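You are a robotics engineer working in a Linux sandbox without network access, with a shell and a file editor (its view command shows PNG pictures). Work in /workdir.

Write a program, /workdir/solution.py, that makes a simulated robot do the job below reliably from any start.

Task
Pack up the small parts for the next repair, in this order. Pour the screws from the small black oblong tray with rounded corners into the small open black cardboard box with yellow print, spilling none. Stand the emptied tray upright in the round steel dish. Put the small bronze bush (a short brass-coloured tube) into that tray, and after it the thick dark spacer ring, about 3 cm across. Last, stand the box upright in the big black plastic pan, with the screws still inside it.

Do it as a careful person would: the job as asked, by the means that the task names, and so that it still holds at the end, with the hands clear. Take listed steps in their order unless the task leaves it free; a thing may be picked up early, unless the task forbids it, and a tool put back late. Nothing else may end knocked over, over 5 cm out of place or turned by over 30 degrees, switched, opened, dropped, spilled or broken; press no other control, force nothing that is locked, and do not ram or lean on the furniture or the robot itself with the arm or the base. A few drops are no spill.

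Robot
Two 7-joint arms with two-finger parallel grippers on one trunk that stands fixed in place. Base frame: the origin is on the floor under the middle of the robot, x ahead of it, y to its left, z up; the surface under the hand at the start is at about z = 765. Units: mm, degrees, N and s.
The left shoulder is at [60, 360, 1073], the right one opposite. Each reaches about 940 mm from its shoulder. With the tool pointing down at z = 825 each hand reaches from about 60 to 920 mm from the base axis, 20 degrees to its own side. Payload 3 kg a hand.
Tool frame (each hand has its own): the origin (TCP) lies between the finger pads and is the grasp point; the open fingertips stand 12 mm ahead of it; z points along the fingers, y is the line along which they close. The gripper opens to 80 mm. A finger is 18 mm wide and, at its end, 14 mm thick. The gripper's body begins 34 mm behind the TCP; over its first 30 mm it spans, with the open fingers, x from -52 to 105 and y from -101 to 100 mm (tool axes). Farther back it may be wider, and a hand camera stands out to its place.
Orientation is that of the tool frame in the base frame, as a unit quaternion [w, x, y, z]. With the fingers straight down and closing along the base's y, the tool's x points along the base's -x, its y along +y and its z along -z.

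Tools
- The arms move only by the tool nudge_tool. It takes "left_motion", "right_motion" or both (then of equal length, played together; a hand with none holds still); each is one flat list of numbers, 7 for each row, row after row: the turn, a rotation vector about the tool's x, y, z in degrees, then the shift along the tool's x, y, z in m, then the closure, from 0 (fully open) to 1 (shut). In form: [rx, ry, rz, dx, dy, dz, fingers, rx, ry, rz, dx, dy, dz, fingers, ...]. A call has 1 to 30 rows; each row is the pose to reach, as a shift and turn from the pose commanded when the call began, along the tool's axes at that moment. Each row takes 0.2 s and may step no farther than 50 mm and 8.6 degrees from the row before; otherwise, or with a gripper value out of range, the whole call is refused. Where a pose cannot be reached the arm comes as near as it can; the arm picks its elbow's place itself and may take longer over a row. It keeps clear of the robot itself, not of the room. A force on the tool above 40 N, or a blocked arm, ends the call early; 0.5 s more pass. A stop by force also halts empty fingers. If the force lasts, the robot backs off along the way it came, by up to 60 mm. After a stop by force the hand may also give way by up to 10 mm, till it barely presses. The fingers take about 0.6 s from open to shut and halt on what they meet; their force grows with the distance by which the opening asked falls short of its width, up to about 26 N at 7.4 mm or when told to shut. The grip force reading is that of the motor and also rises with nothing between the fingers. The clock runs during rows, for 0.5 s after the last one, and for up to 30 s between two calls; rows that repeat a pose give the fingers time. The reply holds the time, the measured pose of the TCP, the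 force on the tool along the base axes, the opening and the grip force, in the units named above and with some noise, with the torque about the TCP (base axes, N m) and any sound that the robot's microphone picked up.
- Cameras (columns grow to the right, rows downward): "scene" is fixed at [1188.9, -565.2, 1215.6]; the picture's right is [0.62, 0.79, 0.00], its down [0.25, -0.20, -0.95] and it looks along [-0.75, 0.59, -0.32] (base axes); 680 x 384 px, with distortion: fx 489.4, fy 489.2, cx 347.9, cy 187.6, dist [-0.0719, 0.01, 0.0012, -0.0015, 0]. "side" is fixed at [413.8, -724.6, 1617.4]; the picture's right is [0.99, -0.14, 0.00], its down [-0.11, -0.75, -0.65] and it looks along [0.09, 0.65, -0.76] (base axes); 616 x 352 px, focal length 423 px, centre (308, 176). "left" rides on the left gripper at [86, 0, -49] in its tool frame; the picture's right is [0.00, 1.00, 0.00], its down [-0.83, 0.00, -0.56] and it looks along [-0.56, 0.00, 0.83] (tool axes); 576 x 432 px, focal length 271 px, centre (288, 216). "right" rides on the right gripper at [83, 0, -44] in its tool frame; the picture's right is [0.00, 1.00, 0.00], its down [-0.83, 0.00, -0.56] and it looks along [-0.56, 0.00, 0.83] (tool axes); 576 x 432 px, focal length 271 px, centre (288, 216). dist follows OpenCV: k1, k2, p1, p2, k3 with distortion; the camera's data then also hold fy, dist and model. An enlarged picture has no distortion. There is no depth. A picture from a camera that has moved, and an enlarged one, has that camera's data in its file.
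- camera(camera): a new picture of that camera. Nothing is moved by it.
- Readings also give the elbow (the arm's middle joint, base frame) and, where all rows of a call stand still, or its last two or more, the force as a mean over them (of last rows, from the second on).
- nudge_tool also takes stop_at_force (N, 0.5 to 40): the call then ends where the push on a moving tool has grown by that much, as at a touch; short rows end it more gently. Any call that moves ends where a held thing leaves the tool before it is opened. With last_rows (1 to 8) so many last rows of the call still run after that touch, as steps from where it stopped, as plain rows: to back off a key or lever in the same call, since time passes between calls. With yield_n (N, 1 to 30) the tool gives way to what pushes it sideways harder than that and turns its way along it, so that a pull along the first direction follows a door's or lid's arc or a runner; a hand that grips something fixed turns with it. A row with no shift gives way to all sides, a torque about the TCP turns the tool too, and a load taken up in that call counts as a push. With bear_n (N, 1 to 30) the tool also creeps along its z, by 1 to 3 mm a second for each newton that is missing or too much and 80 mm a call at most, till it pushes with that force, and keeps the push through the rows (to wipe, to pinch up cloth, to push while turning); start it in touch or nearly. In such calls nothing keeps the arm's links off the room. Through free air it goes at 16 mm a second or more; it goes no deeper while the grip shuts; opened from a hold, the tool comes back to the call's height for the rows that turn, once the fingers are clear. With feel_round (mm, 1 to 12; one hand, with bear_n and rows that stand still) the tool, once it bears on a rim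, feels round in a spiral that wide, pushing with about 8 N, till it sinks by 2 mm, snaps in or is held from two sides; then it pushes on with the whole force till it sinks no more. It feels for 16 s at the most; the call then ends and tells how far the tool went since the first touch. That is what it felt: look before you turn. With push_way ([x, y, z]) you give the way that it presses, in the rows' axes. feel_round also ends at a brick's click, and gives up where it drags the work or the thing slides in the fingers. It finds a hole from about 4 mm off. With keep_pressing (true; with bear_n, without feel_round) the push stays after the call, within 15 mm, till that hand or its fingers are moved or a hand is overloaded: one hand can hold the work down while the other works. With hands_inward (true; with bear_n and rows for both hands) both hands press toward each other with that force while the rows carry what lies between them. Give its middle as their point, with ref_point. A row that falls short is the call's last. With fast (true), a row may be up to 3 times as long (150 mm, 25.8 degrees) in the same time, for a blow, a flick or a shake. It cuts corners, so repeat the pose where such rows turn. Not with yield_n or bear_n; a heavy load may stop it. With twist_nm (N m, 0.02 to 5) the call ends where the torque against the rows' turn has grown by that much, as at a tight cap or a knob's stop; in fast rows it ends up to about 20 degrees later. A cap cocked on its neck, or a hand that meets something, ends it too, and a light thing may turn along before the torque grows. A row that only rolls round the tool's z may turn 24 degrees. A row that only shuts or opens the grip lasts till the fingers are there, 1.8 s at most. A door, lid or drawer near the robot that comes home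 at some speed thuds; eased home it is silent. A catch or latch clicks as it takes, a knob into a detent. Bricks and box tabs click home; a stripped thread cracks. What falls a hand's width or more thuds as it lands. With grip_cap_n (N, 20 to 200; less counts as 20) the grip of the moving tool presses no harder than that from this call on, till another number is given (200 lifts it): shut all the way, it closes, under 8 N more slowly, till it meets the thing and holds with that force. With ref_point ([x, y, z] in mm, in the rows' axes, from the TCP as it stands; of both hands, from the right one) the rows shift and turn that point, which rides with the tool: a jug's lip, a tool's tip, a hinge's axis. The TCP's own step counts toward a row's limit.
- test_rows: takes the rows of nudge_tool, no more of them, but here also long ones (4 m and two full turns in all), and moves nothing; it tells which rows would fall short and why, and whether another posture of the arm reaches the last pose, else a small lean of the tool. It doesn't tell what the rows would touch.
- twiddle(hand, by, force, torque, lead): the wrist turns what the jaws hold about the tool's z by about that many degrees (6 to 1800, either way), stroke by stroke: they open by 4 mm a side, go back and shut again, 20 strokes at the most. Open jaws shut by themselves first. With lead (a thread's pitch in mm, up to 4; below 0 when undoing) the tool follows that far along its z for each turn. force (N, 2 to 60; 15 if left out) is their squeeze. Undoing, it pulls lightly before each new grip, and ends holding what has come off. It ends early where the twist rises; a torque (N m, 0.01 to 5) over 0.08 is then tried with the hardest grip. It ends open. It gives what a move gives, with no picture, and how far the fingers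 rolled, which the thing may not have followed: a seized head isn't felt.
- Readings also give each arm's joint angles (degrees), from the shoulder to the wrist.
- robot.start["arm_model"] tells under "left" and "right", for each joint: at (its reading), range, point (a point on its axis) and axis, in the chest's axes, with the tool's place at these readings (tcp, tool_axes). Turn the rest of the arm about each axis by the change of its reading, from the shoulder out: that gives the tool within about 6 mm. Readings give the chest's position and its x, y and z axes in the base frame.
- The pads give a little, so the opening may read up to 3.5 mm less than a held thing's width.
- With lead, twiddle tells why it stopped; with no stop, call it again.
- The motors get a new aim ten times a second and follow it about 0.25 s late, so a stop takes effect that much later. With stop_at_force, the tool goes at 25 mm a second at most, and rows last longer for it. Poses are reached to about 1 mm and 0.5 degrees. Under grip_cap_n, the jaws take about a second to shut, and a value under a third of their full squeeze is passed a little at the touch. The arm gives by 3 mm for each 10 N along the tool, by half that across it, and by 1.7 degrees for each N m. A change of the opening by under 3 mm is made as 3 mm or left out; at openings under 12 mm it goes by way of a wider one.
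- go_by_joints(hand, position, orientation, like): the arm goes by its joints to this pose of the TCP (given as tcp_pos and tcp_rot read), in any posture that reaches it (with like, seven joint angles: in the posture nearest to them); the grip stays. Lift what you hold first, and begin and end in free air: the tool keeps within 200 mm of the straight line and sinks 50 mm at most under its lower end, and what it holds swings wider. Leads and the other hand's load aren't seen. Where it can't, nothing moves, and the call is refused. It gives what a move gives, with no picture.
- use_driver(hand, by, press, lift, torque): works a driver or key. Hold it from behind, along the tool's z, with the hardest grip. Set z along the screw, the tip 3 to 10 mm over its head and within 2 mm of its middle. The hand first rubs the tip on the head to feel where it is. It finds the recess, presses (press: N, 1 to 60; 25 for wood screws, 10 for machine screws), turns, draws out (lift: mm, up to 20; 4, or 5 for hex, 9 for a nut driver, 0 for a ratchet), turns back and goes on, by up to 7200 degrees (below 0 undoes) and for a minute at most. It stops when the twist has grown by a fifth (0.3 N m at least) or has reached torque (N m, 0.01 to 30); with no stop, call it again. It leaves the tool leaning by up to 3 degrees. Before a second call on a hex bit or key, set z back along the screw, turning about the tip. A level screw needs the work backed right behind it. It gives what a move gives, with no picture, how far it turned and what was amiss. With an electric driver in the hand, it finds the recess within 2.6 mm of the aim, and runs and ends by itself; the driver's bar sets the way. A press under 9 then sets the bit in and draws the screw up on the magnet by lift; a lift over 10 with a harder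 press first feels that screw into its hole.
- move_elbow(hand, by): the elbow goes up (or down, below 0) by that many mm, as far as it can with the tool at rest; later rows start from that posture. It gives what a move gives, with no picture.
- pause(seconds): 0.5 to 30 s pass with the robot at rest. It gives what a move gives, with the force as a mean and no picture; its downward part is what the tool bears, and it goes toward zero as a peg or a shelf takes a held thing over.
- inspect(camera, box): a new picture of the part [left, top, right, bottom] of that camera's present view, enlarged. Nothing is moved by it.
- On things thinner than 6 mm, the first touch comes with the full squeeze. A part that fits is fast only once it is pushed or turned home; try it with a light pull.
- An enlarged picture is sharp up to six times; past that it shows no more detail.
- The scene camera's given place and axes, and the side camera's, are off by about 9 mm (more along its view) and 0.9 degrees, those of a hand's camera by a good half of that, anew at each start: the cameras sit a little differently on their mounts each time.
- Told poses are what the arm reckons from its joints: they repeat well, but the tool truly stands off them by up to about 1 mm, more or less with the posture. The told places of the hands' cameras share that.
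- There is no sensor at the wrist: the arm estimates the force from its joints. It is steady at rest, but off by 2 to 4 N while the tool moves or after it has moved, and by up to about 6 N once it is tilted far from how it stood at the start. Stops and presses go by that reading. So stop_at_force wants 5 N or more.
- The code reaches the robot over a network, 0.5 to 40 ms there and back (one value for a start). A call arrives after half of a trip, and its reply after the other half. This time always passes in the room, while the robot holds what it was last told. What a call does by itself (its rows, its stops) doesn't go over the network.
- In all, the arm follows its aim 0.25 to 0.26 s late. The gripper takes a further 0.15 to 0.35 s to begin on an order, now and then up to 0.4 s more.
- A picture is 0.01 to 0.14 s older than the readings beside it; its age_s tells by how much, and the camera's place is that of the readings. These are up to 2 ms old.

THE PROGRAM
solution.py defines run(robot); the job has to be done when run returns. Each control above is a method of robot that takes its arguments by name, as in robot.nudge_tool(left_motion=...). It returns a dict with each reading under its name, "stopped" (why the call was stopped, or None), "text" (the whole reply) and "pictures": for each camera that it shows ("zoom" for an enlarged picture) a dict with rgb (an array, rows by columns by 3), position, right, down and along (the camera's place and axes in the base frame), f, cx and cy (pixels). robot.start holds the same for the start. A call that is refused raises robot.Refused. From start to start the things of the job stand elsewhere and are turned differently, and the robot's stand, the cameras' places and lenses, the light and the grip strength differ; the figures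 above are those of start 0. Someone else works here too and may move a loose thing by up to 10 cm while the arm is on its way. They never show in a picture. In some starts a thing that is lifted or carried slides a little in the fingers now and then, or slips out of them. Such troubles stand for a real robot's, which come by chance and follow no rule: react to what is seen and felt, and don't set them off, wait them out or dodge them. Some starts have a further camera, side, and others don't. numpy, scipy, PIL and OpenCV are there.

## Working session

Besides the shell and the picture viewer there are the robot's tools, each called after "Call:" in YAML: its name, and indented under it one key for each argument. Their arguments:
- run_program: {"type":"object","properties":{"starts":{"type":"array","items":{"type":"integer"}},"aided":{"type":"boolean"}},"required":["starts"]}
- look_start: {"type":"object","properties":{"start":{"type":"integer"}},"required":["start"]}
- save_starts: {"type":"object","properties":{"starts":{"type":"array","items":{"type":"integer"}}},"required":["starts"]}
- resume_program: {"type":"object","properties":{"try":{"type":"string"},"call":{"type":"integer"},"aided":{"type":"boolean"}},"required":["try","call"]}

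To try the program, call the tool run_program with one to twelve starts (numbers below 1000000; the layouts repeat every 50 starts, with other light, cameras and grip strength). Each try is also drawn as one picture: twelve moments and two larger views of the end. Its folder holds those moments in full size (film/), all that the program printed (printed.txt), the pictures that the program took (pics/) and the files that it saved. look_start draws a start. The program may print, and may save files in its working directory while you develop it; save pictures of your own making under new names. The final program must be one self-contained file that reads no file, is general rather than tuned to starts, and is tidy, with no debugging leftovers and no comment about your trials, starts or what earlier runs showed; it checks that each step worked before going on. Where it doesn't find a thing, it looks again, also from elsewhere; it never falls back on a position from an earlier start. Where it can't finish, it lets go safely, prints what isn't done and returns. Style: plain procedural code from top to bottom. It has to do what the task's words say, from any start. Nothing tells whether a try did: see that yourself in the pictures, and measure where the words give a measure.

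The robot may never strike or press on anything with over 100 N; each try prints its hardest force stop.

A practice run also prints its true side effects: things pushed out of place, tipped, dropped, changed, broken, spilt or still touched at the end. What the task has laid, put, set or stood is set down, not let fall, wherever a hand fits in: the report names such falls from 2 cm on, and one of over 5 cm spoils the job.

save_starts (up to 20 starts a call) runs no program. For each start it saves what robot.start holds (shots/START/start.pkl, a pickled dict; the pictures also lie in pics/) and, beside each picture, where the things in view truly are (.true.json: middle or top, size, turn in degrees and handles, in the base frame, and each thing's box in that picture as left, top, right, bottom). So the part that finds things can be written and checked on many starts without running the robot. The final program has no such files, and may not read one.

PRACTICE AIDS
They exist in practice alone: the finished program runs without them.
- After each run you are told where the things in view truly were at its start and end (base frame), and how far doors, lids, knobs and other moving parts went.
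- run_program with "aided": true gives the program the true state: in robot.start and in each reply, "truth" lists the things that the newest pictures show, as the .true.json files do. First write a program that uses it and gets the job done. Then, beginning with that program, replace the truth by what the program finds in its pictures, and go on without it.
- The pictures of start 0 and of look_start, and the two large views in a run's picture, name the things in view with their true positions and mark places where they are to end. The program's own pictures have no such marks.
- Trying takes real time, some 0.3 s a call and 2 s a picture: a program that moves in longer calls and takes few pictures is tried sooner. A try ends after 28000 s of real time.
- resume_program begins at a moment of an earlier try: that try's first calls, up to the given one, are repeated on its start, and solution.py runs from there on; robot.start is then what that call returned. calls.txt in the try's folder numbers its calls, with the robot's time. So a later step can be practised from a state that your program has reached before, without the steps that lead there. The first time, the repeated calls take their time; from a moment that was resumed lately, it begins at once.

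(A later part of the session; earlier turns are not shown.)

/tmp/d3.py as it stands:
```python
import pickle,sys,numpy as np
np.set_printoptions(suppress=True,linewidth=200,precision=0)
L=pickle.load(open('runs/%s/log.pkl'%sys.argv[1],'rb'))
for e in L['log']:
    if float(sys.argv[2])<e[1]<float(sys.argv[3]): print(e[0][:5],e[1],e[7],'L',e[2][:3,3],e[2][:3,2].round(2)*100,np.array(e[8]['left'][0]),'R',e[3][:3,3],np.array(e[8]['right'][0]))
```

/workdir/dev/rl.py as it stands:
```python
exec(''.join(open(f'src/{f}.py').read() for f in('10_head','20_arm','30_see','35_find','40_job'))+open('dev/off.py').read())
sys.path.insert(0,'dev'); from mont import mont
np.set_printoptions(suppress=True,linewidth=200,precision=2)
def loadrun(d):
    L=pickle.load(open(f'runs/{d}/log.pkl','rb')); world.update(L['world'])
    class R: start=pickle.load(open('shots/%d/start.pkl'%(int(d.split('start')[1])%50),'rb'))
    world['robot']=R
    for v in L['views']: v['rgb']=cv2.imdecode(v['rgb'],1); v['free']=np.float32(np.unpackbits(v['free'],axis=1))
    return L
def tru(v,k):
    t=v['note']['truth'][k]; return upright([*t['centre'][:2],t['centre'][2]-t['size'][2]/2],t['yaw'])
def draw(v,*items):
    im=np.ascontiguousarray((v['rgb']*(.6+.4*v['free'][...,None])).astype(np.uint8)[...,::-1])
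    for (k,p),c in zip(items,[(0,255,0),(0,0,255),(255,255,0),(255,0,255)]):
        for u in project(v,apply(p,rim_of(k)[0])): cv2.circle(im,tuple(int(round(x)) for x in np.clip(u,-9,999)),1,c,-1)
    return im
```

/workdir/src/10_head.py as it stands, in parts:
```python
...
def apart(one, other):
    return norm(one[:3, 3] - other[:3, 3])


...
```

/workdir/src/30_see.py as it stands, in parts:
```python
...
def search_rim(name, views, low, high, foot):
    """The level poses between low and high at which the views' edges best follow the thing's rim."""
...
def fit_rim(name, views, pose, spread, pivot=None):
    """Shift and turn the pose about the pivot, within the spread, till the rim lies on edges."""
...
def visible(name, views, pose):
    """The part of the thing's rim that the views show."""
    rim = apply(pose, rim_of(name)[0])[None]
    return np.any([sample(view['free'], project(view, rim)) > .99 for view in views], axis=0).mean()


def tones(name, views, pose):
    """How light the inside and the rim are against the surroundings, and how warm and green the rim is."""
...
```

Call:
run_program:
  starts: [14,20,21,22,23,24,25,26,27,28]
  aided: true

```text
start 14: the program ran to its end; ended at 323 s after 181 calls; force stops 0; side effects: none; picture: runs/019_start14/film.png
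truly, at the start (base frame, mm): screw tray middle [900.0, -26.0, 776.0], turned -28.0 degrees; box of wood screws middle [306.0, -164.0, 786.0], turned 24.0 degrees; steel parts dish middle [418.0, 250.0, 781.0], turned 169.0 degrees; bronze bush middle [423.0, -45.0, 769.0], turned 143.0 degrees; spacer ring middle [279.0, 226.0, 766.0], turned 99.0 degrees; drain pan middle [425.0, -488.0, 789.0], turned -8.0 degrees; compressor shaft middle [626.0, 204.0, 878.0], turned to -0.0 degrees (shut 0.0, open 360.0); screwdriver middle [720.0, -201.0, 778.0], turned 17.0 degrees; long nose pliers handle middle [732.0, -228.0, 770.0], turned to 0.0 degrees (shut 0.0, open 32.0); long nose pliers middle [745.0, -241.0, 770.0], turned 14.0 degrees; deep socket middle [692.0, -94.0, 773.0], turned -129.0 degrees; club hammer middle [719.0, -294.0, 780.0], turned 6.0 degrees; extension bar middle [664.0, -56.0, 770.0], turned -164.0 degrees; compressor middle [630.0, 211.0, 820.0], turned -90.0 degrees; puller tip middle [753.0, -85.0, 774.0], slid to -0.0 (shut -50.0, open 20.0); wire scrap middle [595.0, -16.0, 766.0], turned -82.0 degrees
truly, at the end (base frame, mm): screw tray middle [420.0, 253.0, 785.0], turned 80.0 degrees; box of wood screws middle [424.0, -487.0, 790.0], turned -9.0 degrees; screw middle [423.0, -499.0, 770.0], turned 152.0 degrees; screw middle [436.0, -497.0, 770.0], turned -98.0 degrees; steel parts dish middle [418.0, 250.0, 781.0], turned 169.0 degrees; bronze bush middle [426.0, 287.0, 787.0], turned -150.0 degrees; spacer ring middle [417.0, 245.0, 784.0], turned 89.0 degrees; drain pan middle [425.0, -488.0, 789.0], turned -8.0 degrees
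truly, parts that move: compressor shaft turns from 0 (shut) to 360 (open) degrees: -0 at the start, -0 to -0 on the way, -0 at the end; long nose pliers handle turns from 0 (shut) to 32 (open) degrees: 0 at the start, 0 to 0 on the way, 0 at the end; puller tip slides from -50 (shut) to 20 (open) mm: -0 at the start, -0 to -0 on the way, -0 at the end; puller right jaw turns from -8 (shut) to 30 (open) degrees: -0 at the start, -0 to -0 on the way, 0 at the end; puller left jaw turns from -8 (shut) to 30 (open) degrees: -0 at the start, -0 to 0.1 on the way, 0.1 at the end; puller screw turns from 0 (shut) to 360 (open) degrees: -0 at the start, -0 to -0 on the way, -0 at the end; straight circlip pliers handle turns from 0 (shut) to 32 (open) degrees: 0 at the start, 0 to 0 on the way, 0 at the end; second case latch turns from 0 (shut) to 100 (open) degrees: -0 at the start, -0 to -0 on the way, -0 at the end
box left 41 ;  STOP stopped in row 4 (left hand): the held thing left the tool; the comman 87.2 box
Trouble: the box has slipped out of the fingers.
 dropped box [306.0, -165.0, 786.0] 0 tcp [ 306. -164.  860.]
 err box find [ 4.1  1.7 -4.5] tilt 0 0
box left 41 ;  err box locate [-0.6  0.4 -4.5] tilt 0 0
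tray left 37 ; bush right 14 ;  err dish locate [-3.2  0.6  0. ] tilt 0 0
ring right 12 ; box right 23 ; The job is done.
END (-1, -3, 25, 0) (35, 0, 13, 0) (-8, 2, 10, 0) (-1, 1, 30, 0)

start 20: the program ran to its end; ended at 298 s after 163 calls; force stops 0; side effects: none; picture: runs/019_start20/film.png
truly, at the start (base frame, mm): screw tray middle [850.0, 24.0, 776.0], turned -28.0 degrees; box of wood screws middle [290.0, -303.0, 786.0], turned -164.0 degrees; screw middle [825.0, 42.0, 772.0], turned 76.0 degrees; screw middle [858.0, 30.0, 772.0], turned 146.0 degrees; steel parts dish middle [322.0, 114.0, 781.0], turned 167.0 degrees; bronze bush middle [295.0, -56.0, 769.0], turned 49.0 degrees; spacer ring middle [391.0, 282.0, 766.0], turned 59.0 degrees; drain pan middle [317.0, -497.0, 789.0], turned -175.0 degrees; compressor shaft middle [576.0, 254.0, 878.0], turned to -0.0 degrees (shut 0.0, open 360.0); compressor middle [580.0, 261.0, 820.0], turned -90.0 degrees; socket wrench middle [534.0, 150.0, 768.0], turned 4.0 degrees; hook pick middle [597.0, 119.0, 769.0], turned -32.0 degrees; cold chisel middle [629.0, 183.0, 770.0], turned 1.0 degrees; 8 mm spanner middle [661.0, 124.0, 767.0], turned 147.0 degrees; extension bar middle [614.0, -6.0, 770.0], turned -164.0 degrees; short socket middle [715.0, 161.0, 776.0], turned 5.0 degrees
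truly, at the end (base frame, mm): screw tray middle [320.0, 114.0, 785.0], turned -20.0 degrees; box of wood screws middle [339.0, -494.0, 790.0], turned -175.0 degrees; screw middle [348.0, -513.0, 770.0], turned -98.0 degrees; screw middle [319.0, -495.0, 770.0], turned -73.0 degrees; screw middle [355.0, -484.0, 770.0], turned 102.0 degrees; steel parts dish middle [322.0, 114.0, 781.0], turned 167.0 degrees; bronze bush middle [288.0, 127.0, 787.0], turned 81.0 degrees; spacer ring middle [329.0, 111.0, 784.0], turned 11.0 degrees; drain pan middle [317.0, -497.0, 789.0], turned -175.0 degrees
truly, parts that move: compressor shaft turns from 0 (shut) to 360 (open) degrees: -0 at the start, -0 to -0 on the way, -0 at the end; puller left jaw turns from -8 (shut) to 30 (open) degrees: -0 at the start, -0 to -0 on the way, -0 at the end; long nose pliers handle turns from 0 (shut) to 32 (open) degrees: 0 at the start, 0 to 0 on the way, 0 at the end; puller tip slides from -50 (shut) to 20 (open) mm: -0 at the start, -0 to -0 on the way, -0 at the end; puller right jaw turns from -8 (shut) to 30 (open) degrees: -0 at the start, -0 to -0 on the way, 0 at the end; puller screw turns from 0 (shut) to 360 (open) degrees: -0 at the start, -0 to -0 on the way, -0 at the end; straight circlip pliers handle turns from 0 (shut) to 32 (open) degrees: 0 at the start, 0 to 0 on the way, 0 at the end
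box left 37 ; tray right 32 ; bush right 14 ; ring right 13 ; box right 41 ; The job is done.
END (2, 0, 25, 0) (-35, 1, 13, 0) (9, 0, 10, 0) (-22, -1, 30, 0)

start 21: the program ran to its end; ended at 271 s after 145 calls; force stops 0; side effects: none; picture: runs/019_start21/film.png
truly, at the start (base frame, mm): screw tray middle [900.0, 24.0, 776.0], turned -28.0 degrees; box of wood screws middle [378.0, -131.0, 786.0], turned -166.0 degrees; steel parts dish middle [374.0, 111.0, 781.0], turned -18.0 degrees; bronze bush middle [501.0, 91.0, 769.0], turned 37.0 degrees; spacer ring middle [454.0, 378.0, 766.0], turned 15.0 degrees; drain pan middle [368.0, -457.0, 789.0], turned 27.0 degrees; compressor shaft middle [626.0, 254.0, 878.0], turned to -0.0 degrees (shut 0.0, open 360.0); screwdriver middle [720.0, -151.0, 778.0], turned 17.0 degrees; compressor middle [630.0, 261.0, 820.0], turned -90.0 degrees; long nose pliers middle [745.0, -191.0, 770.0], turned 14.0 degrees; long nose pliers handle middle [732.0, -178.0, 770.0], turned to 0.0 degrees (shut 0.0, open 32.0); club hammer middle [719.0, -244.0, 780.0], turned 6.0 degrees; socket wrench middle [584.0, 150.0, 768.0], turned 4.0 degrees; hook pick middle [647.0, 119.0, 769.0], turned -32.0 degrees; cold chisel middle [679.0, 184.0, 770.0], turned 1.0 degrees; wire scrap middle [595.0, 34.0, 766.0], turned -82.0 degrees
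truly, at the end (base frame, mm): screw tray middle [376.0, 109.0, 785.0], turned 119.0 degrees; box of wood screws middle [368.0, -458.0, 790.0], turned -153.0 degrees; screw middle [385.0, -426.0, 770.0], turned 119.0 degrees; steel parts dish middle [374.0, 111.0, 781.0], turned -18.0 degrees; bronze bush middle [360.0, 139.0, 787.0], turned 62.0 degrees; spacer ring middle [382.0, 102.0, 784.0], turned 23.0 degrees; drain pan middle [368.0, -457.0, 789.0], turned 27.0 degrees
truly, parts that move: compressor shaft turns from 0 (shut) to 360 (open) degrees: -0 at the start, -0 to -0 on the way, -0 at the end; long nose pliers handle turns from 0 (shut) to 32 (open) degrees: 0 at the start, 0 to 0 on the way, 0 at the end; puller tip slides from -50 (shut) to 20 (open) mm: -0 at the start, -0 to -0 on the way, 0 at the end; puller right jaw turns from -8 (shut) to 30 (open) degrees: -0 at the start, -0 to -0 on the way, -0 at the end; puller screw turns from 0 (shut) to 360 (open) degrees: -0 at the start, -0 to -0 on the way, 0 at the end; puller left jaw turns from -8 (shut) to 30 (open) degrees: -0 at the start, -0 to -0 on the way, 0 at the end; straight circlip pliers handle turns from 0 (shut) to 32 (open) degrees: 0 at the start, 0 to 0 on the way, 0 at the end; second case latch turns from 0 (shut) to 100 (open) degrees: -0 at the start, -0 to -0 on the way, -0 at the end
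tray left 45 ; bush right 12 ; ring left 15 ; box right 29 ; The job is done.
END (3, -1, 25, 0) (34, -1, 13, 0) (-9, -2, 10, 0) (0, -1, 30, 0)

start 22: the program ran to its end; ended at 289 s after 164 calls; force stops 0; side effects: none; picture: runs/019_start22/film.png
truly, at the start (base frame, mm): screw tray middle [900.0, 24.0, 776.0], turned -28.0 degrees; box of wood screws middle [368.0, -230.0, 786.0], turned 45.0 degrees; steel parts dish middle [319.0, 95.0, 781.0], turned -1.0 degrees; bronze bush middle [404.0, -5.0, 769.0], turned -99.0 degrees; spacer ring middle [490.0, 340.0, 766.0], turned -175.0 degrees; drain pan middle [430.0, -482.0, 789.0], turned -28.0 degrees; compressor shaft middle [626.0, 254.0, 878.0], turned to -0.0 degrees (shut 0.0, open 360.0); compressor middle [630.0, 261.0, 820.0], turned -90.0 degrees; cold chisel middle [679.0, 184.0, 770.0], turned 1.0 degrees; socket wrench middle [584.0, 150.0, 768.0], turned 4.0 degrees; hook pick middle [647.0, 119.0, 769.0], turned -32.0 degrees; 8 mm spanner middle [711.0, 124.0, 767.0], turned 147.0 degrees; short socket middle [765.0, 161.0, 776.0], turned 5.0 degrees
truly, at the end (base frame, mm): screw tray middle [318.0, 95.0, 785.0], turned 80.0 degrees; box of wood screws middle [427.0, -480.0, 790.0], turned -28.0 degrees; screw middle [419.0, -486.0, 770.0], turned 82.0 degrees; screw middle [434.0, -491.0, 770.0], turned 146.0 degrees; steel parts dish middle [319.0, 95.0, 781.0], turned -1.0 degrees; bronze bush middle [313.0, 60.0, 787.0], turned -22.0 degrees; spacer ring middle [321.0, 103.0, 784.0], turned 75.0 degrees; drain pan middle [430.0, -482.0, 789.0], turned -28.0 degrees
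truly, parts that move: compressor shaft turns from 0 (shut) to 360 (open) degrees: -0 at the start, -0 to -0 on the way, -0 at the end; puller left jaw turns from -8 (shut) to 30 (open) degrees: -0 at the start, -0 to 0.1 on the way, 0.1 at the end; long nose pliers handle turns from 0 (shut) to 32 (open) degrees: 0 at the start, 0 to 0 on the way, 0 at the end; puller tip slides from -50 (shut) to 20 (open) mm: -0 at the start, -0 to -0 on the way, 0 at the end; puller right jaw turns from -8 (shut) to 30 (open) degrees: -0 at the start, -0 to 0.2 on the way, 0.2 at the end; puller screw turns from 0 (shut) to 360 (open) degrees: -0 at the start, -0 to -0 on the way, 0 at the end; straight circlip pliers handle turns from 0 (shut) to 32 (open) degrees: 0 at the start, 0 to 0 on the way, 0 at the end; second case latch turns from 0 (shut) to 100 (open) degrees: -0 at the start, -0 to -0 on the way, -0 at the end
box left 39 ; tray left 37 ; bush left 18 ; ring left 14 ; box right 23 ; The job is done.
END (-1, 0, 25, 0) (-35, -1, 13, 0) (8, -2, 10, 0) (-4, 0, 30, 0)

start 23: the program ran to its end; ended at 271 s after 146 calls; force stops 0; side effects: none; picture: runs/019_start23/film.png
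truly, at the start (base frame, mm): screw tray middle [900.0, 124.0, 776.0], turned -28.0 degrees; box of wood screws middle [393.0, -34.0, 786.0], turned -73.0 degrees; screw middle [875.0, 142.0, 772.0], turned 76.0 degrees; screw middle [888.0, 122.0, 772.0], turned -4.0 degrees; screw middle [908.0, 130.0, 772.0], turned 146.0 degrees; steel parts dish middle [390.0, 207.0, 781.0], turned -168.0 degrees; bronze bush middle [277.0, 74.0, 769.0], turned 0.0 degrees; spacer ring middle [384.0, 530.0, 766.0], turned -46.0 degrees; drain pan middle [349.0, -243.0, 789.0], turned -163.0 degrees; compressor shaft middle [626.0, 354.0, 878.0], turned to -0.0 degrees (shut 0.0, open 360.0); compressor middle [630.0, 361.0, 820.0], turned -90.0 degrees; socket wrench middle [584.0, 250.0, 768.0], turned 4.0 degrees; screwdriver middle [720.0, -51.0, 778.0], turned 17.0 degrees; hook pick middle [647.0, 219.0, 769.0], turned -32.0 degrees; cold chisel middle [679.0, 284.0, 770.0], turned 1.0 degrees; extension bar middle [664.0, 94.0, 770.0], turned -164.0 degrees
truly, at the end (base frame, mm): screw tray middle [391.0, 207.0, 785.0], turned 81.0 degrees; box of wood screws middle [353.0, -243.0, 790.0], turned -163.0 degrees; screw middle [365.0, -238.0, 770.0], turned 83.0 degrees; screw middle [327.0, -246.0, 770.0], turned 3.0 degrees; screw middle [369.0, -261.0, 770.0], turned 106.0 degrees; screw middle [355.0, -266.0, 770.0], turned -95.0 degrees; steel parts dish middle [390.0, 207.0, 781.0], turned -168.0 degrees; spacer ring middle [393.0, 216.0, 784.0], turned -75.0 degrees; drain pan middle [349.0, -243.0, 789.0], turned -163.0 degrees
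truly, parts that move: compressor shaft turns from 0 (shut) to 360 (open) degrees: -0 at the start, -0 to -0 on the way, -0 at the end; puller tip slides from -50 (shut) to 20 (open) mm: -0 at the start, -0 to -0 on the way, 0 at the end; puller left jaw turns from -8 (shut) to 30 (open) degrees: -0 at the start, -0.1 to -0 on the way, -0.1 at the end; puller right jaw turns from -8 (shut) to 30 (open) degrees: -0 at the start, -0 to 0.4 on the way, 0.4 at the end; long nose pliers handle turns from 0 (shut) to 32 (open) degrees: 0 at the start, 0 to 0 on the way, 0 at the end; pulley bearing turns from 0 (shut) to 360 (open) degrees: -0 at the start, -0 to -0 on the way, -0 at the end; puller screw turns from 0 (shut) to 360 (open) degrees: -0 at the start, -0 to -0 on the way, 0 at the end
 err dish survey [-1.1 -3.8  0. ] tilt 0 0
tray left 195 ; bush right 14 ;  err dish locate [-3.9  3.2  0. ] tilt 0 0
ring left 15 ; box left 23 ; The job is done.
END (-1, 0, 25, 0) (-35, 2, 13, 0) (9, -1, 10, 0) (-4, 1, 30, 0)

start 24: the program ran to its end; ended at 275 s after 146 calls; force stops 0; side effects: none; picture: runs/019_start24/film.png
truly, at the start (base frame, mm): screw tray middle [900.0, 74.0, 776.0], turned -28.0 degrees; box of wood screws middle [348.0, -33.0, 786.0], turned -67.0 degrees; steel parts dish middle [336.0, 309.0, 781.0], turned 93.0 degrees; bronze bush middle [272.0, 186.0, 769.0], turned -3.0 degrees; spacer ring middle [511.0, 362.0, 766.0], turned 67.0 degrees; drain pan middle [462.0, -377.0, 789.0], turned 15.0 degrees; compressor shaft middle [626.0, 304.0, 878.0], turned to -0.0 degrees (shut 0.0, open 360.0); screwdriver middle [720.0, -101.0, 778.0], turned 17.0 degrees; compressor middle [630.0, 311.0, 820.0], turned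 -90.0 degrees; socket wrench middle [584.0, 200.0, 768.0], turned 4.0 degrees; long nose pliers handle middle [732.0, -128.0, 770.0], turned to 0.0 degrees (shut 0.0, open 32.0); long nose pliers middle [745.0, -141.0, 770.0], turned 14.0 degrees; deep socket middle [692.0, 5.0, 773.0], turned -129.0 degrees; extension bar middle [664.0, 44.0, 770.0], turned -164.0 degrees; hook pick middle [647.0, 169.0, 769.0], turned -32.0 degrees; cold chisel middle [679.0, 233.0, 770.0], turned 1.0 degrees
truly, at the end (base frame, mm): screw tray middle [337.0, 308.0, 785.0], turned 159.0 degrees; box of wood screws middle [462.0, -376.0, 790.0], turned -165.0 degrees; screw middle [451.0, -363.0, 770.0], turned 139.0 degrees; screw middle [438.0, -392.0, 770.0], turned -172.0 degrees; screw middle [469.0, -375.0, 774.0], turned 146.0 degrees; steel parts dish middle [336.0, 309.0, 781.0], turned 93.0 degrees; bronze bush middle [370.0, 297.0, 787.0], turned 12.0 degrees; spacer ring middle [329.0, 311.0, 784.0], turned 117.0 degrees; drain pan middle [462.0, -377.0, 789.0], turned 15.0 degrees
truly, parts that move: compressor shaft turns from 0 (shut) to 360 (open) degrees: -0 at the start, -0 to -0 on the way, -0 at the end; long nose pliers handle turns from 0 (shut) to 32 (open) degrees: 0 at the start, 0 to 0 on the way, 0 at the end; puller left jaw turns from -8 (shut) to 30 (open) degrees: -0 at the start, -0 to -0 on the way, 0 at the end; puller tip slides from -50 (shut) to 20 (open) mm: -0 at the start, -0 to -0 on the way, -0 at the end; pulley bearing turns from 0 (shut) to 360 (open) degrees: -0 at the start, -0 to -0 on the way, -0 at the end; puller right jaw turns from -8 (shut) to 30 (open) degrees: -0 at the start, -0 to -0 on the way, 0 at the end; puller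 screw turns from 0 (shut) to 360 (open) degrees: -0 at the start, -0 to -0 on the way, -0 at the end; straight circlip pliers handle turns from 0 (shut) to 32 (open) degrees: 0 at the start, 0 to 0 on the way, 0 at the end
tray left 90 ; bush right 13 ; ring right 40 ;  err tray locate [1.8 3.  0. ] tilt 0 0
 err tray locate [1.6 3.  0. ] tilt 0 0
box right 23 ; The job is done.
END (-1, -1, 25, 0) (-35, -2, 13, 0) (9, 0, 10, 0) (0, 1, 30, 0)

start 25: the program ran to its end; ended at 258 s after 143 calls; force stops 0; side effects: none; picture: runs/019_start25/film.png
truly, at the start (base frame, mm): screw tray middle [850.0, 24.0, 776.0], turned -28.0 degrees; box of wood screws middle [436.0, -62.0, 786.0], turned -82.0 degrees; screw middle [838.0, 22.0, 772.0], turned -4.0 degrees; screw middle [858.0, 30.0, 772.0], turned 146.0 degrees; screw middle [874.0, 9.0, 772.0], turned 46.0 degrees; steel parts dish middle [331.0, 139.0, 781.0], turned 39.0 degrees; bronze bush middle [300.0, -148.0, 769.0], turned -6.0 degrees; spacer ring middle [279.0, 304.0, 766.0], turned 37.0 degrees; drain pan middle [395.0, -505.0, 789.0], turned -146.0 degrees; compressor shaft middle [576.0, 254.0, 878.0], turned to -0.0 degrees (shut 0.0, open 360.0); compressor middle [580.0, 261.0, 820.0], turned -90.0 degrees; socket wrench middle [534.0, 150.0, 768.0], turned 4.0 degrees; screwdriver middle [670.0, -151.0, 778.0], turned 17.0 degrees; long nose pliers middle [695.0, -191.0, 770.0], turned 14.0 degrees; hook pick middle [597.0, 119.0, 769.0], turned -32.0 degrees; cold chisel middle [629.0, 183.0, 770.0], turned 1.0 degrees
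truly, at the end (base frame, mm): screw tray middle [333.0, 138.0, 785.0], turned 79.0 degrees; box of wood screws middle [395.0, -507.0, 790.0], turned -147.0 degrees; screw middle [424.0, -507.0, 770.0], turned 61.0 degrees; screw middle [407.0, -528.0, 770.0], turned 8.0 degrees; screw middle [405.0, -505.0, 774.0], turned -178.0 degrees; screw middle [384.0, -485.0, 770.0], turned -4.0 degrees; steel parts dish middle [331.0, 139.0, 781.0], turned 39.0 degrees; bronze bush middle [341.0, 172.0, 787.0], turned -22.0 degrees; spacer ring middle [331.0, 129.0, 784.0], turned 67.0 degrees; drain pan middle [395.0, -505.0, 789.0], turned -146.0 degrees
truly, parts that move: compressor shaft turns from 0 (shut) to 360 (open) degrees: -0 at the start, -0 to -0 on the way, -0 at the end; puller left jaw turns from -8 (shut) to 30 (open) degrees: -0 at the start, -0 to 0.6 on the way, 0.6 at the end; straight circlip pliers handle turns from 0 (shut) to 32 (open) degrees: 0 at the start, 0 to 0 on the way, 0 at the end; long nose pliers handle turns from 0 (shut) to 32 (open) degrees: 0 at the start, 0 to 0 on the way, 0 at the end; puller tip slides from -50 (shut) to 20 (open) mm: -0 at the start, -0 to -0 on the way, 0 at the end; puller right jaw turns from -8 (shut) to 30 (open) degrees: -0 at the start, -0 to 0.1 on the way, 0.1 at the end; puller screw turns from 0 (shut) to 360 (open) degrees: -0 at the start, -0 to -0 on the way, 0 at the end; pulley bearing turns from 0 (shut) to 360 (open) degrees: -0 at the start, -0 to -0 on the way, -0 at the end
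tray left 37 ; bush left 16 ; ring right 16 ; box right 24 ; The job is done.
END (1, -2, 25, 0) (35, -1, 13, 0) (-9, 0, 10, 0) (1, 2, 30, 0)

start 26: the program ran to its end; ended at 265 s after 146 calls; force stops 0; side effects: none; picture: runs/019_start26/film.png
truly, at the start (base frame, mm): screw tray middle [900.0, 74.0, 776.0], turned -28.0 degrees; box of wood screws middle [397.0, -86.0, 786.0], turned 104.0 degrees; screw middle [888.0, 72.0, 772.0], turned -4.0 degrees; screw middle [924.0, 59.0, 772.0], turned 46.0 degrees; steel parts dish middle [400.0, 120.0, 781.0], turned -168.0 degrees; bronze bush middle [278.0, 191.0, 769.0], turned -27.0 degrees; spacer ring middle [281.0, 316.0, 766.0], turned 92.0 degrees; drain pan middle [490.0, -450.0, 789.0], turned 133.0 degrees; compressor shaft middle [626.0, 304.0, 878.0], turned to -0.0 degrees (shut 0.0, open 360.0); compressor middle [630.0, 311.0, 820.0], turned -90.0 degrees; screwdriver middle [720.0, -101.0, 778.0], turned 17.0 degrees; socket wrench middle [584.0, 200.0, 768.0], turned 4.0 degrees; long nose pliers handle middle [732.0, -128.0, 770.0], turned to 0.0 degrees (shut 0.0, open 32.0); long nose pliers middle [745.0, -141.0, 770.0], turned 14.0 degrees; hook pick middle [647.0, 169.0, 769.0], turned -32.0 degrees; cold chisel middle [679.0, 233.0, 770.0], turned 1.0 degrees
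truly, at the end (base frame, mm): screw tray middle [402.0, 120.0, 785.0], turned 60.0 degrees; box of wood screws middle [489.0, -449.0, 790.0], turned -47.0 degrees; screw middle [479.0, -434.0, 770.0], turned 92.0 degrees; steel parts dish middle [400.0, 120.0, 781.0], turned -168.0 degrees; bronze bush middle [385.0, 91.0, 787.0], turned -41.0 degrees; spacer ring middle [408.0, 128.0, 784.0], turned 82.0 degrees; drain pan middle [490.0, -450.0, 789.0], turned 133.0 degrees
truly, parts that move: compressor shaft turns from 0 (shut) to 360 (open) degrees: -0 at the start, -0 to -0 on the way, -0 at the end; long nose pliers handle turns from 0 (shut) to 32 (open) degrees: 0 at the start, 0 to 0 on the way, 0 at the end; puller left jaw turns from -8 (shut) to 30 (open) degrees: -0 at the start, -0 to 0.2 on the way, 0.2 at the end; puller tip slides from -50 (shut) to 20 (open) mm: -0 at the start, -0 to -0 on the way, -0 at the end; pulley bearing turns from 0 (shut) to 360 (open) degrees: -0 at the start, -0 to -0 on the way, -0 at the end; puller right jaw turns from -8 (shut) to 30 (open) degrees: -0 at the start, -0 to 0.4 on the way, 0.4 at the end; puller screw turns from 0 (shut) to 360 (open) degrees: -0 at the start, -0 to -0 on the way, -0 at the end; straight circlip pliers handle turns from 0 (shut) to 32 (open) degrees: 0 at the start, 0 to 0 on the way, 0 at the end
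 err dish survey [ 0.9 -2.9  0. ] tilt 0 0
tray left 73 ; bush right 12 ;  err dish locate [ 2.7 -2.1  0. ] tilt 0 0
 err tray locate [ 3.3 -1.5  0. ] tilt 0 0
 err dish locate [ 2.5 -1.9  0. ] tilt 0 0
 err tray locate [ 2.9 -1.6  0. ] tilt 0 0
ring right 16 ;  err dish locate [ 2.8 -2.3  0. ] tilt 0 0
 err tray locate [ 3.1 -2.2  0. ] tilt 0 0
 err dish locate [ 2.4 -2.5  0. ] tilt 0 0
 err dish locate [ 2.4 -2.3  0. ] tilt 0 0
 err tray locate [ 3.2 -1.   0. ] tilt 0 0
box right 23 ; The job is done.
END (-2, 0, 25, 0) (-34, 0, 13, 0) (10, -1, 10, 0) (1, 0, 30, 0)

start 27: the program ran to its end; ended at 273 s after 144 calls; force stops 0; side effects: none; picture: runs/019_start27/film.png
truly, at the start (base frame, mm): screw tray middle [900.0, 74.0, 776.0], turned -28.0 degrees; box of wood screws middle [448.0, -44.0, 786.0], turned -21.0 degrees; steel parts dish middle [365.0, 124.0, 781.0], turned 151.0 degrees; bronze bush middle [292.0, -84.0, 769.0], turned 41.0 degrees; spacer ring middle [305.0, 273.0, 766.0], turned 109.0 degrees; drain pan middle [326.0, -363.0, 789.0], turned 80.0 degrees; compressor shaft middle [626.0, 304.0, 878.0], turned to -0.0 degrees (shut 0.0, open 360.0); compressor middle [630.0, 311.0, 820.0], turned -90.0 degrees; cold chisel middle [679.0, 233.0, 770.0], turned 1.0 degrees; hook pick middle [647.0, 169.0, 769.0], turned -32.0 degrees; short socket middle [765.0, 211.0, 776.0], turned 5.0 degrees; 8 mm spanner middle [711.0, 174.0, 767.0], turned 147.0 degrees; socket wrench middle [584.0, 200.0, 768.0], turned 4.0 degrees; clutch plate middle [794.0, 336.0, 775.0], turned -80.0 degrees; circlip middle [802.0, 203.0, 766.0], turned -150.0 degrees; wire scrap middle [595.0, 84.0, 766.0], turned -82.0 degrees
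truly, at the end (base frame, mm): screw tray middle [367.0, 125.0, 785.0], turned 80.0 degrees; box of wood screws middle [327.0, -362.0, 790.0], turned -85.0 degrees; screw middle [344.0, -365.0, 774.0], turned -149.0 degrees; screw middle [356.0, -366.0, 770.0], turned -75.0 degrees; screw middle [333.0, -362.0, 770.0], turned 20.0 degrees; screw middle [347.0, -390.0, 770.0], turned -51.0 degrees; steel parts dish middle [365.0, 124.0, 781.0], turned 151.0 degrees; bronze bush middle [363.0, 91.0, 787.0], turned 47.0 degrees; spacer ring middle [370.0, 136.0, 784.0], turned 136.0 degrees; drain pan middle [326.0, -363.0, 789.0], turned 80.0 degrees
truly, parts that move: compressor shaft turns from 0 (shut) to 360 (open) degrees: -0 at the start, -0 to -0 on the way, -0 at the end; puller left jaw turns from -8 (shut) to 30 (open) degrees: -0 at the start, -0 to 0.3 on the way, 0.3 at the end; puller tip slides from -50 (shut) to 20 (open) mm: -0 at the start, -0 to -0 on the way, 0 at the end; long nose pliers handle turns from 0 (shut) to 32 (open) degrees: 0 at the start, 0 to 0 on the way, 0 at the end; pulley bearing turns from 0 (shut) to 360 (open) degrees: -0 at the start, -0 to -0 on the way, -0 at the end; puller right jaw turns from -8 (shut) to 30 (open) degrees: -0 at the start, -0 to -0 on the way, 0 at the end; puller screw turns from 0 (shut) to 360 (open) degrees: -0 at the start, -0 to -0 on the way, 0 at the end; straight circlip pliers handle turns from 0 (shut) to 32 (open) degrees: 0 at the start, 0 to 0 on the way, 0 at the end
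tray left 84 ; bush left 13 ; ring right 13 ;  err dish locate [3. 1. 0.] tilt 0 0
 err tray locate [3.7 0.8 0. ] tilt 0 0
 err dish locate [3.2 0.7 0. ] tilt 0 0
 err tray locate [2.6 2.5 0. ] tilt 0 0
 err tray locate [2.3 2.6 0. ] tilt 0 0
box left 30 ; The job is done.
END (-1, -2, 25, 0) (-34, -2, 13, 0) (11, -1, 10, 0) (1, -1, 30, 0)

start 28: the program ran to its end; ended at 373 s after 215 calls; force stops 0; side effects: none; picture: runs/019_start28/film.png
truly, at the start (base frame, mm): screw tray middle [900.0, 74.0, 776.0], turned -28.0 degrees; box of wood screws middle [454.0, -53.0, 786.0], turned -144.0 degrees; screw middle [875.0, 92.0, 772.0], turned 76.0 degrees; screw middle [888.0, 72.0, 772.0], turned -4.0 degrees; screw middle [908.0, 80.0, 772.0], turned 146.0 degrees; screw middle [924.0, 59.0, 772.0], turned 46.0 degrees; steel parts dish middle [365.0, 299.0, 781.0], turned -52.0 degrees; bronze bush middle [266.0, -152.0, 769.0], turned -155.0 degrees; spacer ring middle [508.0, 379.0, 766.0], turned 35.0 degrees; drain pan middle [348.0, -313.0, 789.0], turned 73.0 degrees; compressor shaft middle [626.0, 304.0, 878.0], turned to -0.0 degrees (shut 0.0, open 360.0); compressor middle [630.0, 311.0, 820.0], turned -90.0 degrees; socket wrench middle [584.0, 200.0, 768.0], turned 4.0 degrees; cold chisel middle [679.0, 234.0, 770.0], turned 1.0 degrees; hook pick middle [647.0, 169.0, 769.0], turned -32.0 degrees; 8 mm spanner middle [711.0, 174.0, 767.0], turned 147.0 degrees
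truly, at the end (base frame, mm): screw tray middle [366.0, 298.0, 785.0], turned 140.0 degrees; box of wood screws middle [358.0, -402.0, 790.0], turned -92.0 degrees; screw middle [333.0, -403.0, 770.0], turned -97.0 degrees; screw middle [336.0, -391.0, 770.0], turned 159.0 degrees; screw middle [357.0, -401.0, 770.0], turned 74.0 degrees; screw middle [355.0, -381.0, 770.0], turned 108.0 degrees; steel parts dish middle [365.0, 299.0, 781.0], turned -52.0 degrees; bronze bush middle [393.0, 276.0, 787.0], turned -118.0 degrees; spacer ring middle [360.0, 304.0, 784.0], turned 85.0 degrees; drain pan middle [358.0, -402.0, 789.0], turned 73.0 degrees
truly, parts that move: compressor shaft turns from 0 (shut) to 360 (open) degrees: -0 at the start, -0 to -0 on the way, -0 at the end; puller left jaw turns from -8 (shut) to 30 (open) degrees: -0 at the start, -0 to 0.3 on the way, 0.3 at the end; long nose pliers handle turns from 0 (shut) to 32 (open) degrees: 0 at the start, 0 to 0 on the way, 0 at the end; pulley bearing turns from 0 (shut) to 360 (open) degrees: -0 at the start, -0 to -0 on the way, -0 at the end; puller right jaw turns from -8 (shut) to 30 (open) degrees: -0 at the start, -0 to -0 on the way, -0 at the end; puller tip slides from -50 (shut) to 20 (open) mm: -0 at the start, -0 to -0 on the way, -0 at the end; puller screw turns from 0 (shut) to 360 (open) degrees: -0 at the start, -0 to -0 on the way, -0 at the end
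tray left 89 ; bush left 32 ;  MOVED pan [  6 -47   0] 0.0 139.9 nudge_tool (189, 250)
 MOVED pan [  4 -35   0] 0.0 141.7 nudge_tool (234, 239)
 REACH left hand would fall short: row 5, 6, 7, 8, 9 (row 5: joint 5, 6 at its end (1 is at the shoulder); short by 26.0 mm and 105.0 degrees; another posture of the arm reaches the last pose) None
Trouble: there is no way to carry the bush on.
 REACH left hand would fall short: row 7, 8, 9 (row 7: joint 5, 6 at its end (1 is at the shoulder); short by 16.0 mm and 126.0 degrees; another posture of the arm reaches the last pose) None
 REACH left hand would fall short: row 6, 7, 8, 9 (row 6: joint 5, 6 at its end (1 is at the shoulder); short by 18.0 mm and 122.0 degrees; another posture of the arm reaches the last pose) None
 REACH left hand would fall short: row 6, 7, 8, 9 (row 6: joint 5, 6 at its end (1 is at the shoulder); short by 13.0 mm and 119.0 degrees; another posture of the arm reaches the last pose) None
 REACH left hand would fall short: row 7, 8, 9 (row 7: joint 5, 6 at its end (1 is at the shoulder); short by 20.0 mm and 133.0 degrees; another posture of the arm reaches the last pose) None
 REACH left hand would fall short: row 5, 6, 7, 8, 9 (row 5: joint 2, 7 at its end (1 is at the shoulder); short by 14.0 mm and 110.0 degrees; another posture of the arm reaches the last pose) None
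bush right 14 ; ring left 137 ; box left 24 ;  none pan 36
 REACH left hand out of reach, approached as far as the arm can: row 4 (row 4: the arm is stretched; short by 22.0 mm and 0.0 degrees) 318.3
 none pan 37
 REACH left hand out of reach, approached as far as the arm can: row 1 (row 1: the arm is stretched; short by 20.0 mm and 0.0 degrees) 319.3
 none pan 38
 none pan 39
Trouble: the pan is not where it was.
 REACH right hand out of reach, approached as far as the arm can: row 1 (row 1: the arm would meet the other arm; short by 14.0 mm and 0.0 degrees) 336.0
The job is done.
END (1, 0, 25, 0) (-35, -1, 13, 0) (8, -1, 10, 0) (0, 0, 30, 0)
```

```bash
cd /workdir; python /tmp/d3.py 019_start28 132 165 | cut -c1-130; cat > /tmp/d12.py <<'E'
exec(open('dev/rl.py').read())
L=loadrun('019_start28'); V=L['views']
cv2.imwrite('/tmp/m.png',np.vstack([np.hstack([cv2.resize(draw(V[i],('pan',tru(V[i],'pan')),('pan',V[i]['note']['things']['pan'])),(480,360)) for i in r]) for r in((36,37,38),(39,40,41))]))
for i in range(36,44):
    v=V[i]; T=tru(v,'pan'); f,q=fit_rim('pan',[v],T,(2,2,0,0,0,2)); print(i,v['side'],v['note']['by'][-3:],v['note']['tcp'][:3,3],round(f,2),visible('pan',[v],T),tones('pan',[v],T),[(round(s,2),round(apart(p,T))) for s,p in search_rim('pan',[v],T[:2,3]-125,T[:2,3]+125,760)[:3]])
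E
python /tmp/d12.py
```

```text
nudge 133.9 None L [408. 290. 874.] [-55.  47. -69.] [ 92.  43. -71. 134.  18.  78. -42.] R [ 350. -640. 1180.] [  1. -36. -35. 13
nudge 135.1 None L [408. 290. 960.] [-55.  47. -69.] [103.  37. -86. 132.  11.  87. -42.] R [ 350. -640. 1180.] [  1. -36. -35. 13
go_by 138.6 None L [ 265. -151.  960.] [ 22. -37. -90.] [  71.    3.   -4.  142.  -17.   10. -157.] R [ 350. -640. 1180.] [  1. -3
nudge 139.9 None L [ 265. -151.  839.] [ 21. -37. -91.] [  79.   23.  -16.  140.  -29.   -8. -145.] R [ 350. -640. 1180.] [  1. -3
nudge 141.7 None L [ 266. -151.  808.] [ 21. -37. -91.] [  82.   28.  -18.  138.  -28.  -12. -144.] R [ 350. -640. 1180.] [  1. -3
nudge 144.5 None L [ 266. -152.  776.] [ 22. -37. -90.] [  85.   35.  -21.  136.  -26.  -16. -143.] R [ 350. -640. 1180.] [  1. -3
nudge 146.0 None L [ 266. -152.  776.] [ 22. -37. -90.] [  85.   35.  -21.  136.  -26.  -16. -143.] R [ 350. -640. 1180.] [  1. -3
nudge 147.2 bush L [ 266. -151.  789.] [ 22. -36. -91.] [  84.   32.  -20.  137.  -27.  -14. -143.] R [ 350. -640. 1180.] [  1. -3
nudge 148.5 bush L [ 266. -151.  839.] [ 21. -37. -91.] [  79.   23.  -16.  139.  -30.   -8. -143.] R [ 350. -640. 1180.] [  1. -3
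nudge 150.1 bush L [ 266. -152.  870.] [ 21. -37. -91.] [  74.   17.  -11.  140.  -31.   -3. -144.] R [ 350. -640. 1180.] [  1. -3
36 left ['put', 'carry', 'look'] [ 347.5 -312.   887.2] 0.39 0.19230769230769232 [nan nan nan nan] [(0.21, 4), (0.17, 51), (0.14, 121)]
37 left ['carry', 'look_past_load', 'look'] [ 405.9 -329.9  925.6] 0.2 0.057692307692307696 [nan nan nan nan] [(0.16, 121), (0.1, 141), (0.1, 84)]
38 left ['carry', 'look_past_load', 'look'] [ 406.2 -330.   926.7] 0.2 0.057692307692307696 [nan nan nan nan] [(0.16, 121), (0.1, 141), (0.1, 84)]
39 left ['carry', 'look_past_load', 'look'] [ 252.7 -281.2 1006.8] 0.49 0.46153846153846156 [-1.49 -1.16 -0.19  0.01] [(0.35, 1), (0.21, 81), (0.14, 87)]
40 right ['recover', 'find', 'look_over_bench'] [ 514.9 -379.9 1071.6] 0.51 1.0 [-1.38 -1.19 -0.2  -0.01] [(0.46, 1), (0.15, 57), (0.14, 56)]
41 right ['recover', 'find', 'look_over_bench'] [ 551.9 -276.9 1051.3] 0.46 0.8653846153846154 [-1.22 -1.02 -0.2  -0.01] [(0.41, 2), (0.18, 63), (0.16, 77)]
42 right ['recover', 'find', 'look_over_bench'] [ 606.3 -242.3 1052. ] 0.42 0.6153846153846154 [-1.14 -0.99 -0.18  0.  ] [(0.36, 4), (0.16, 58), (0.13, 59)]
43 right ['recover', 'find', 'look_over_bench'] [ 629.2 -279.7 1047.8] 0.41 0.3076923076923077 [-1.46 -1.34 -0.21  0.  ] [(0.27, 1), (0.16, 56), (0.16, 57)]
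```

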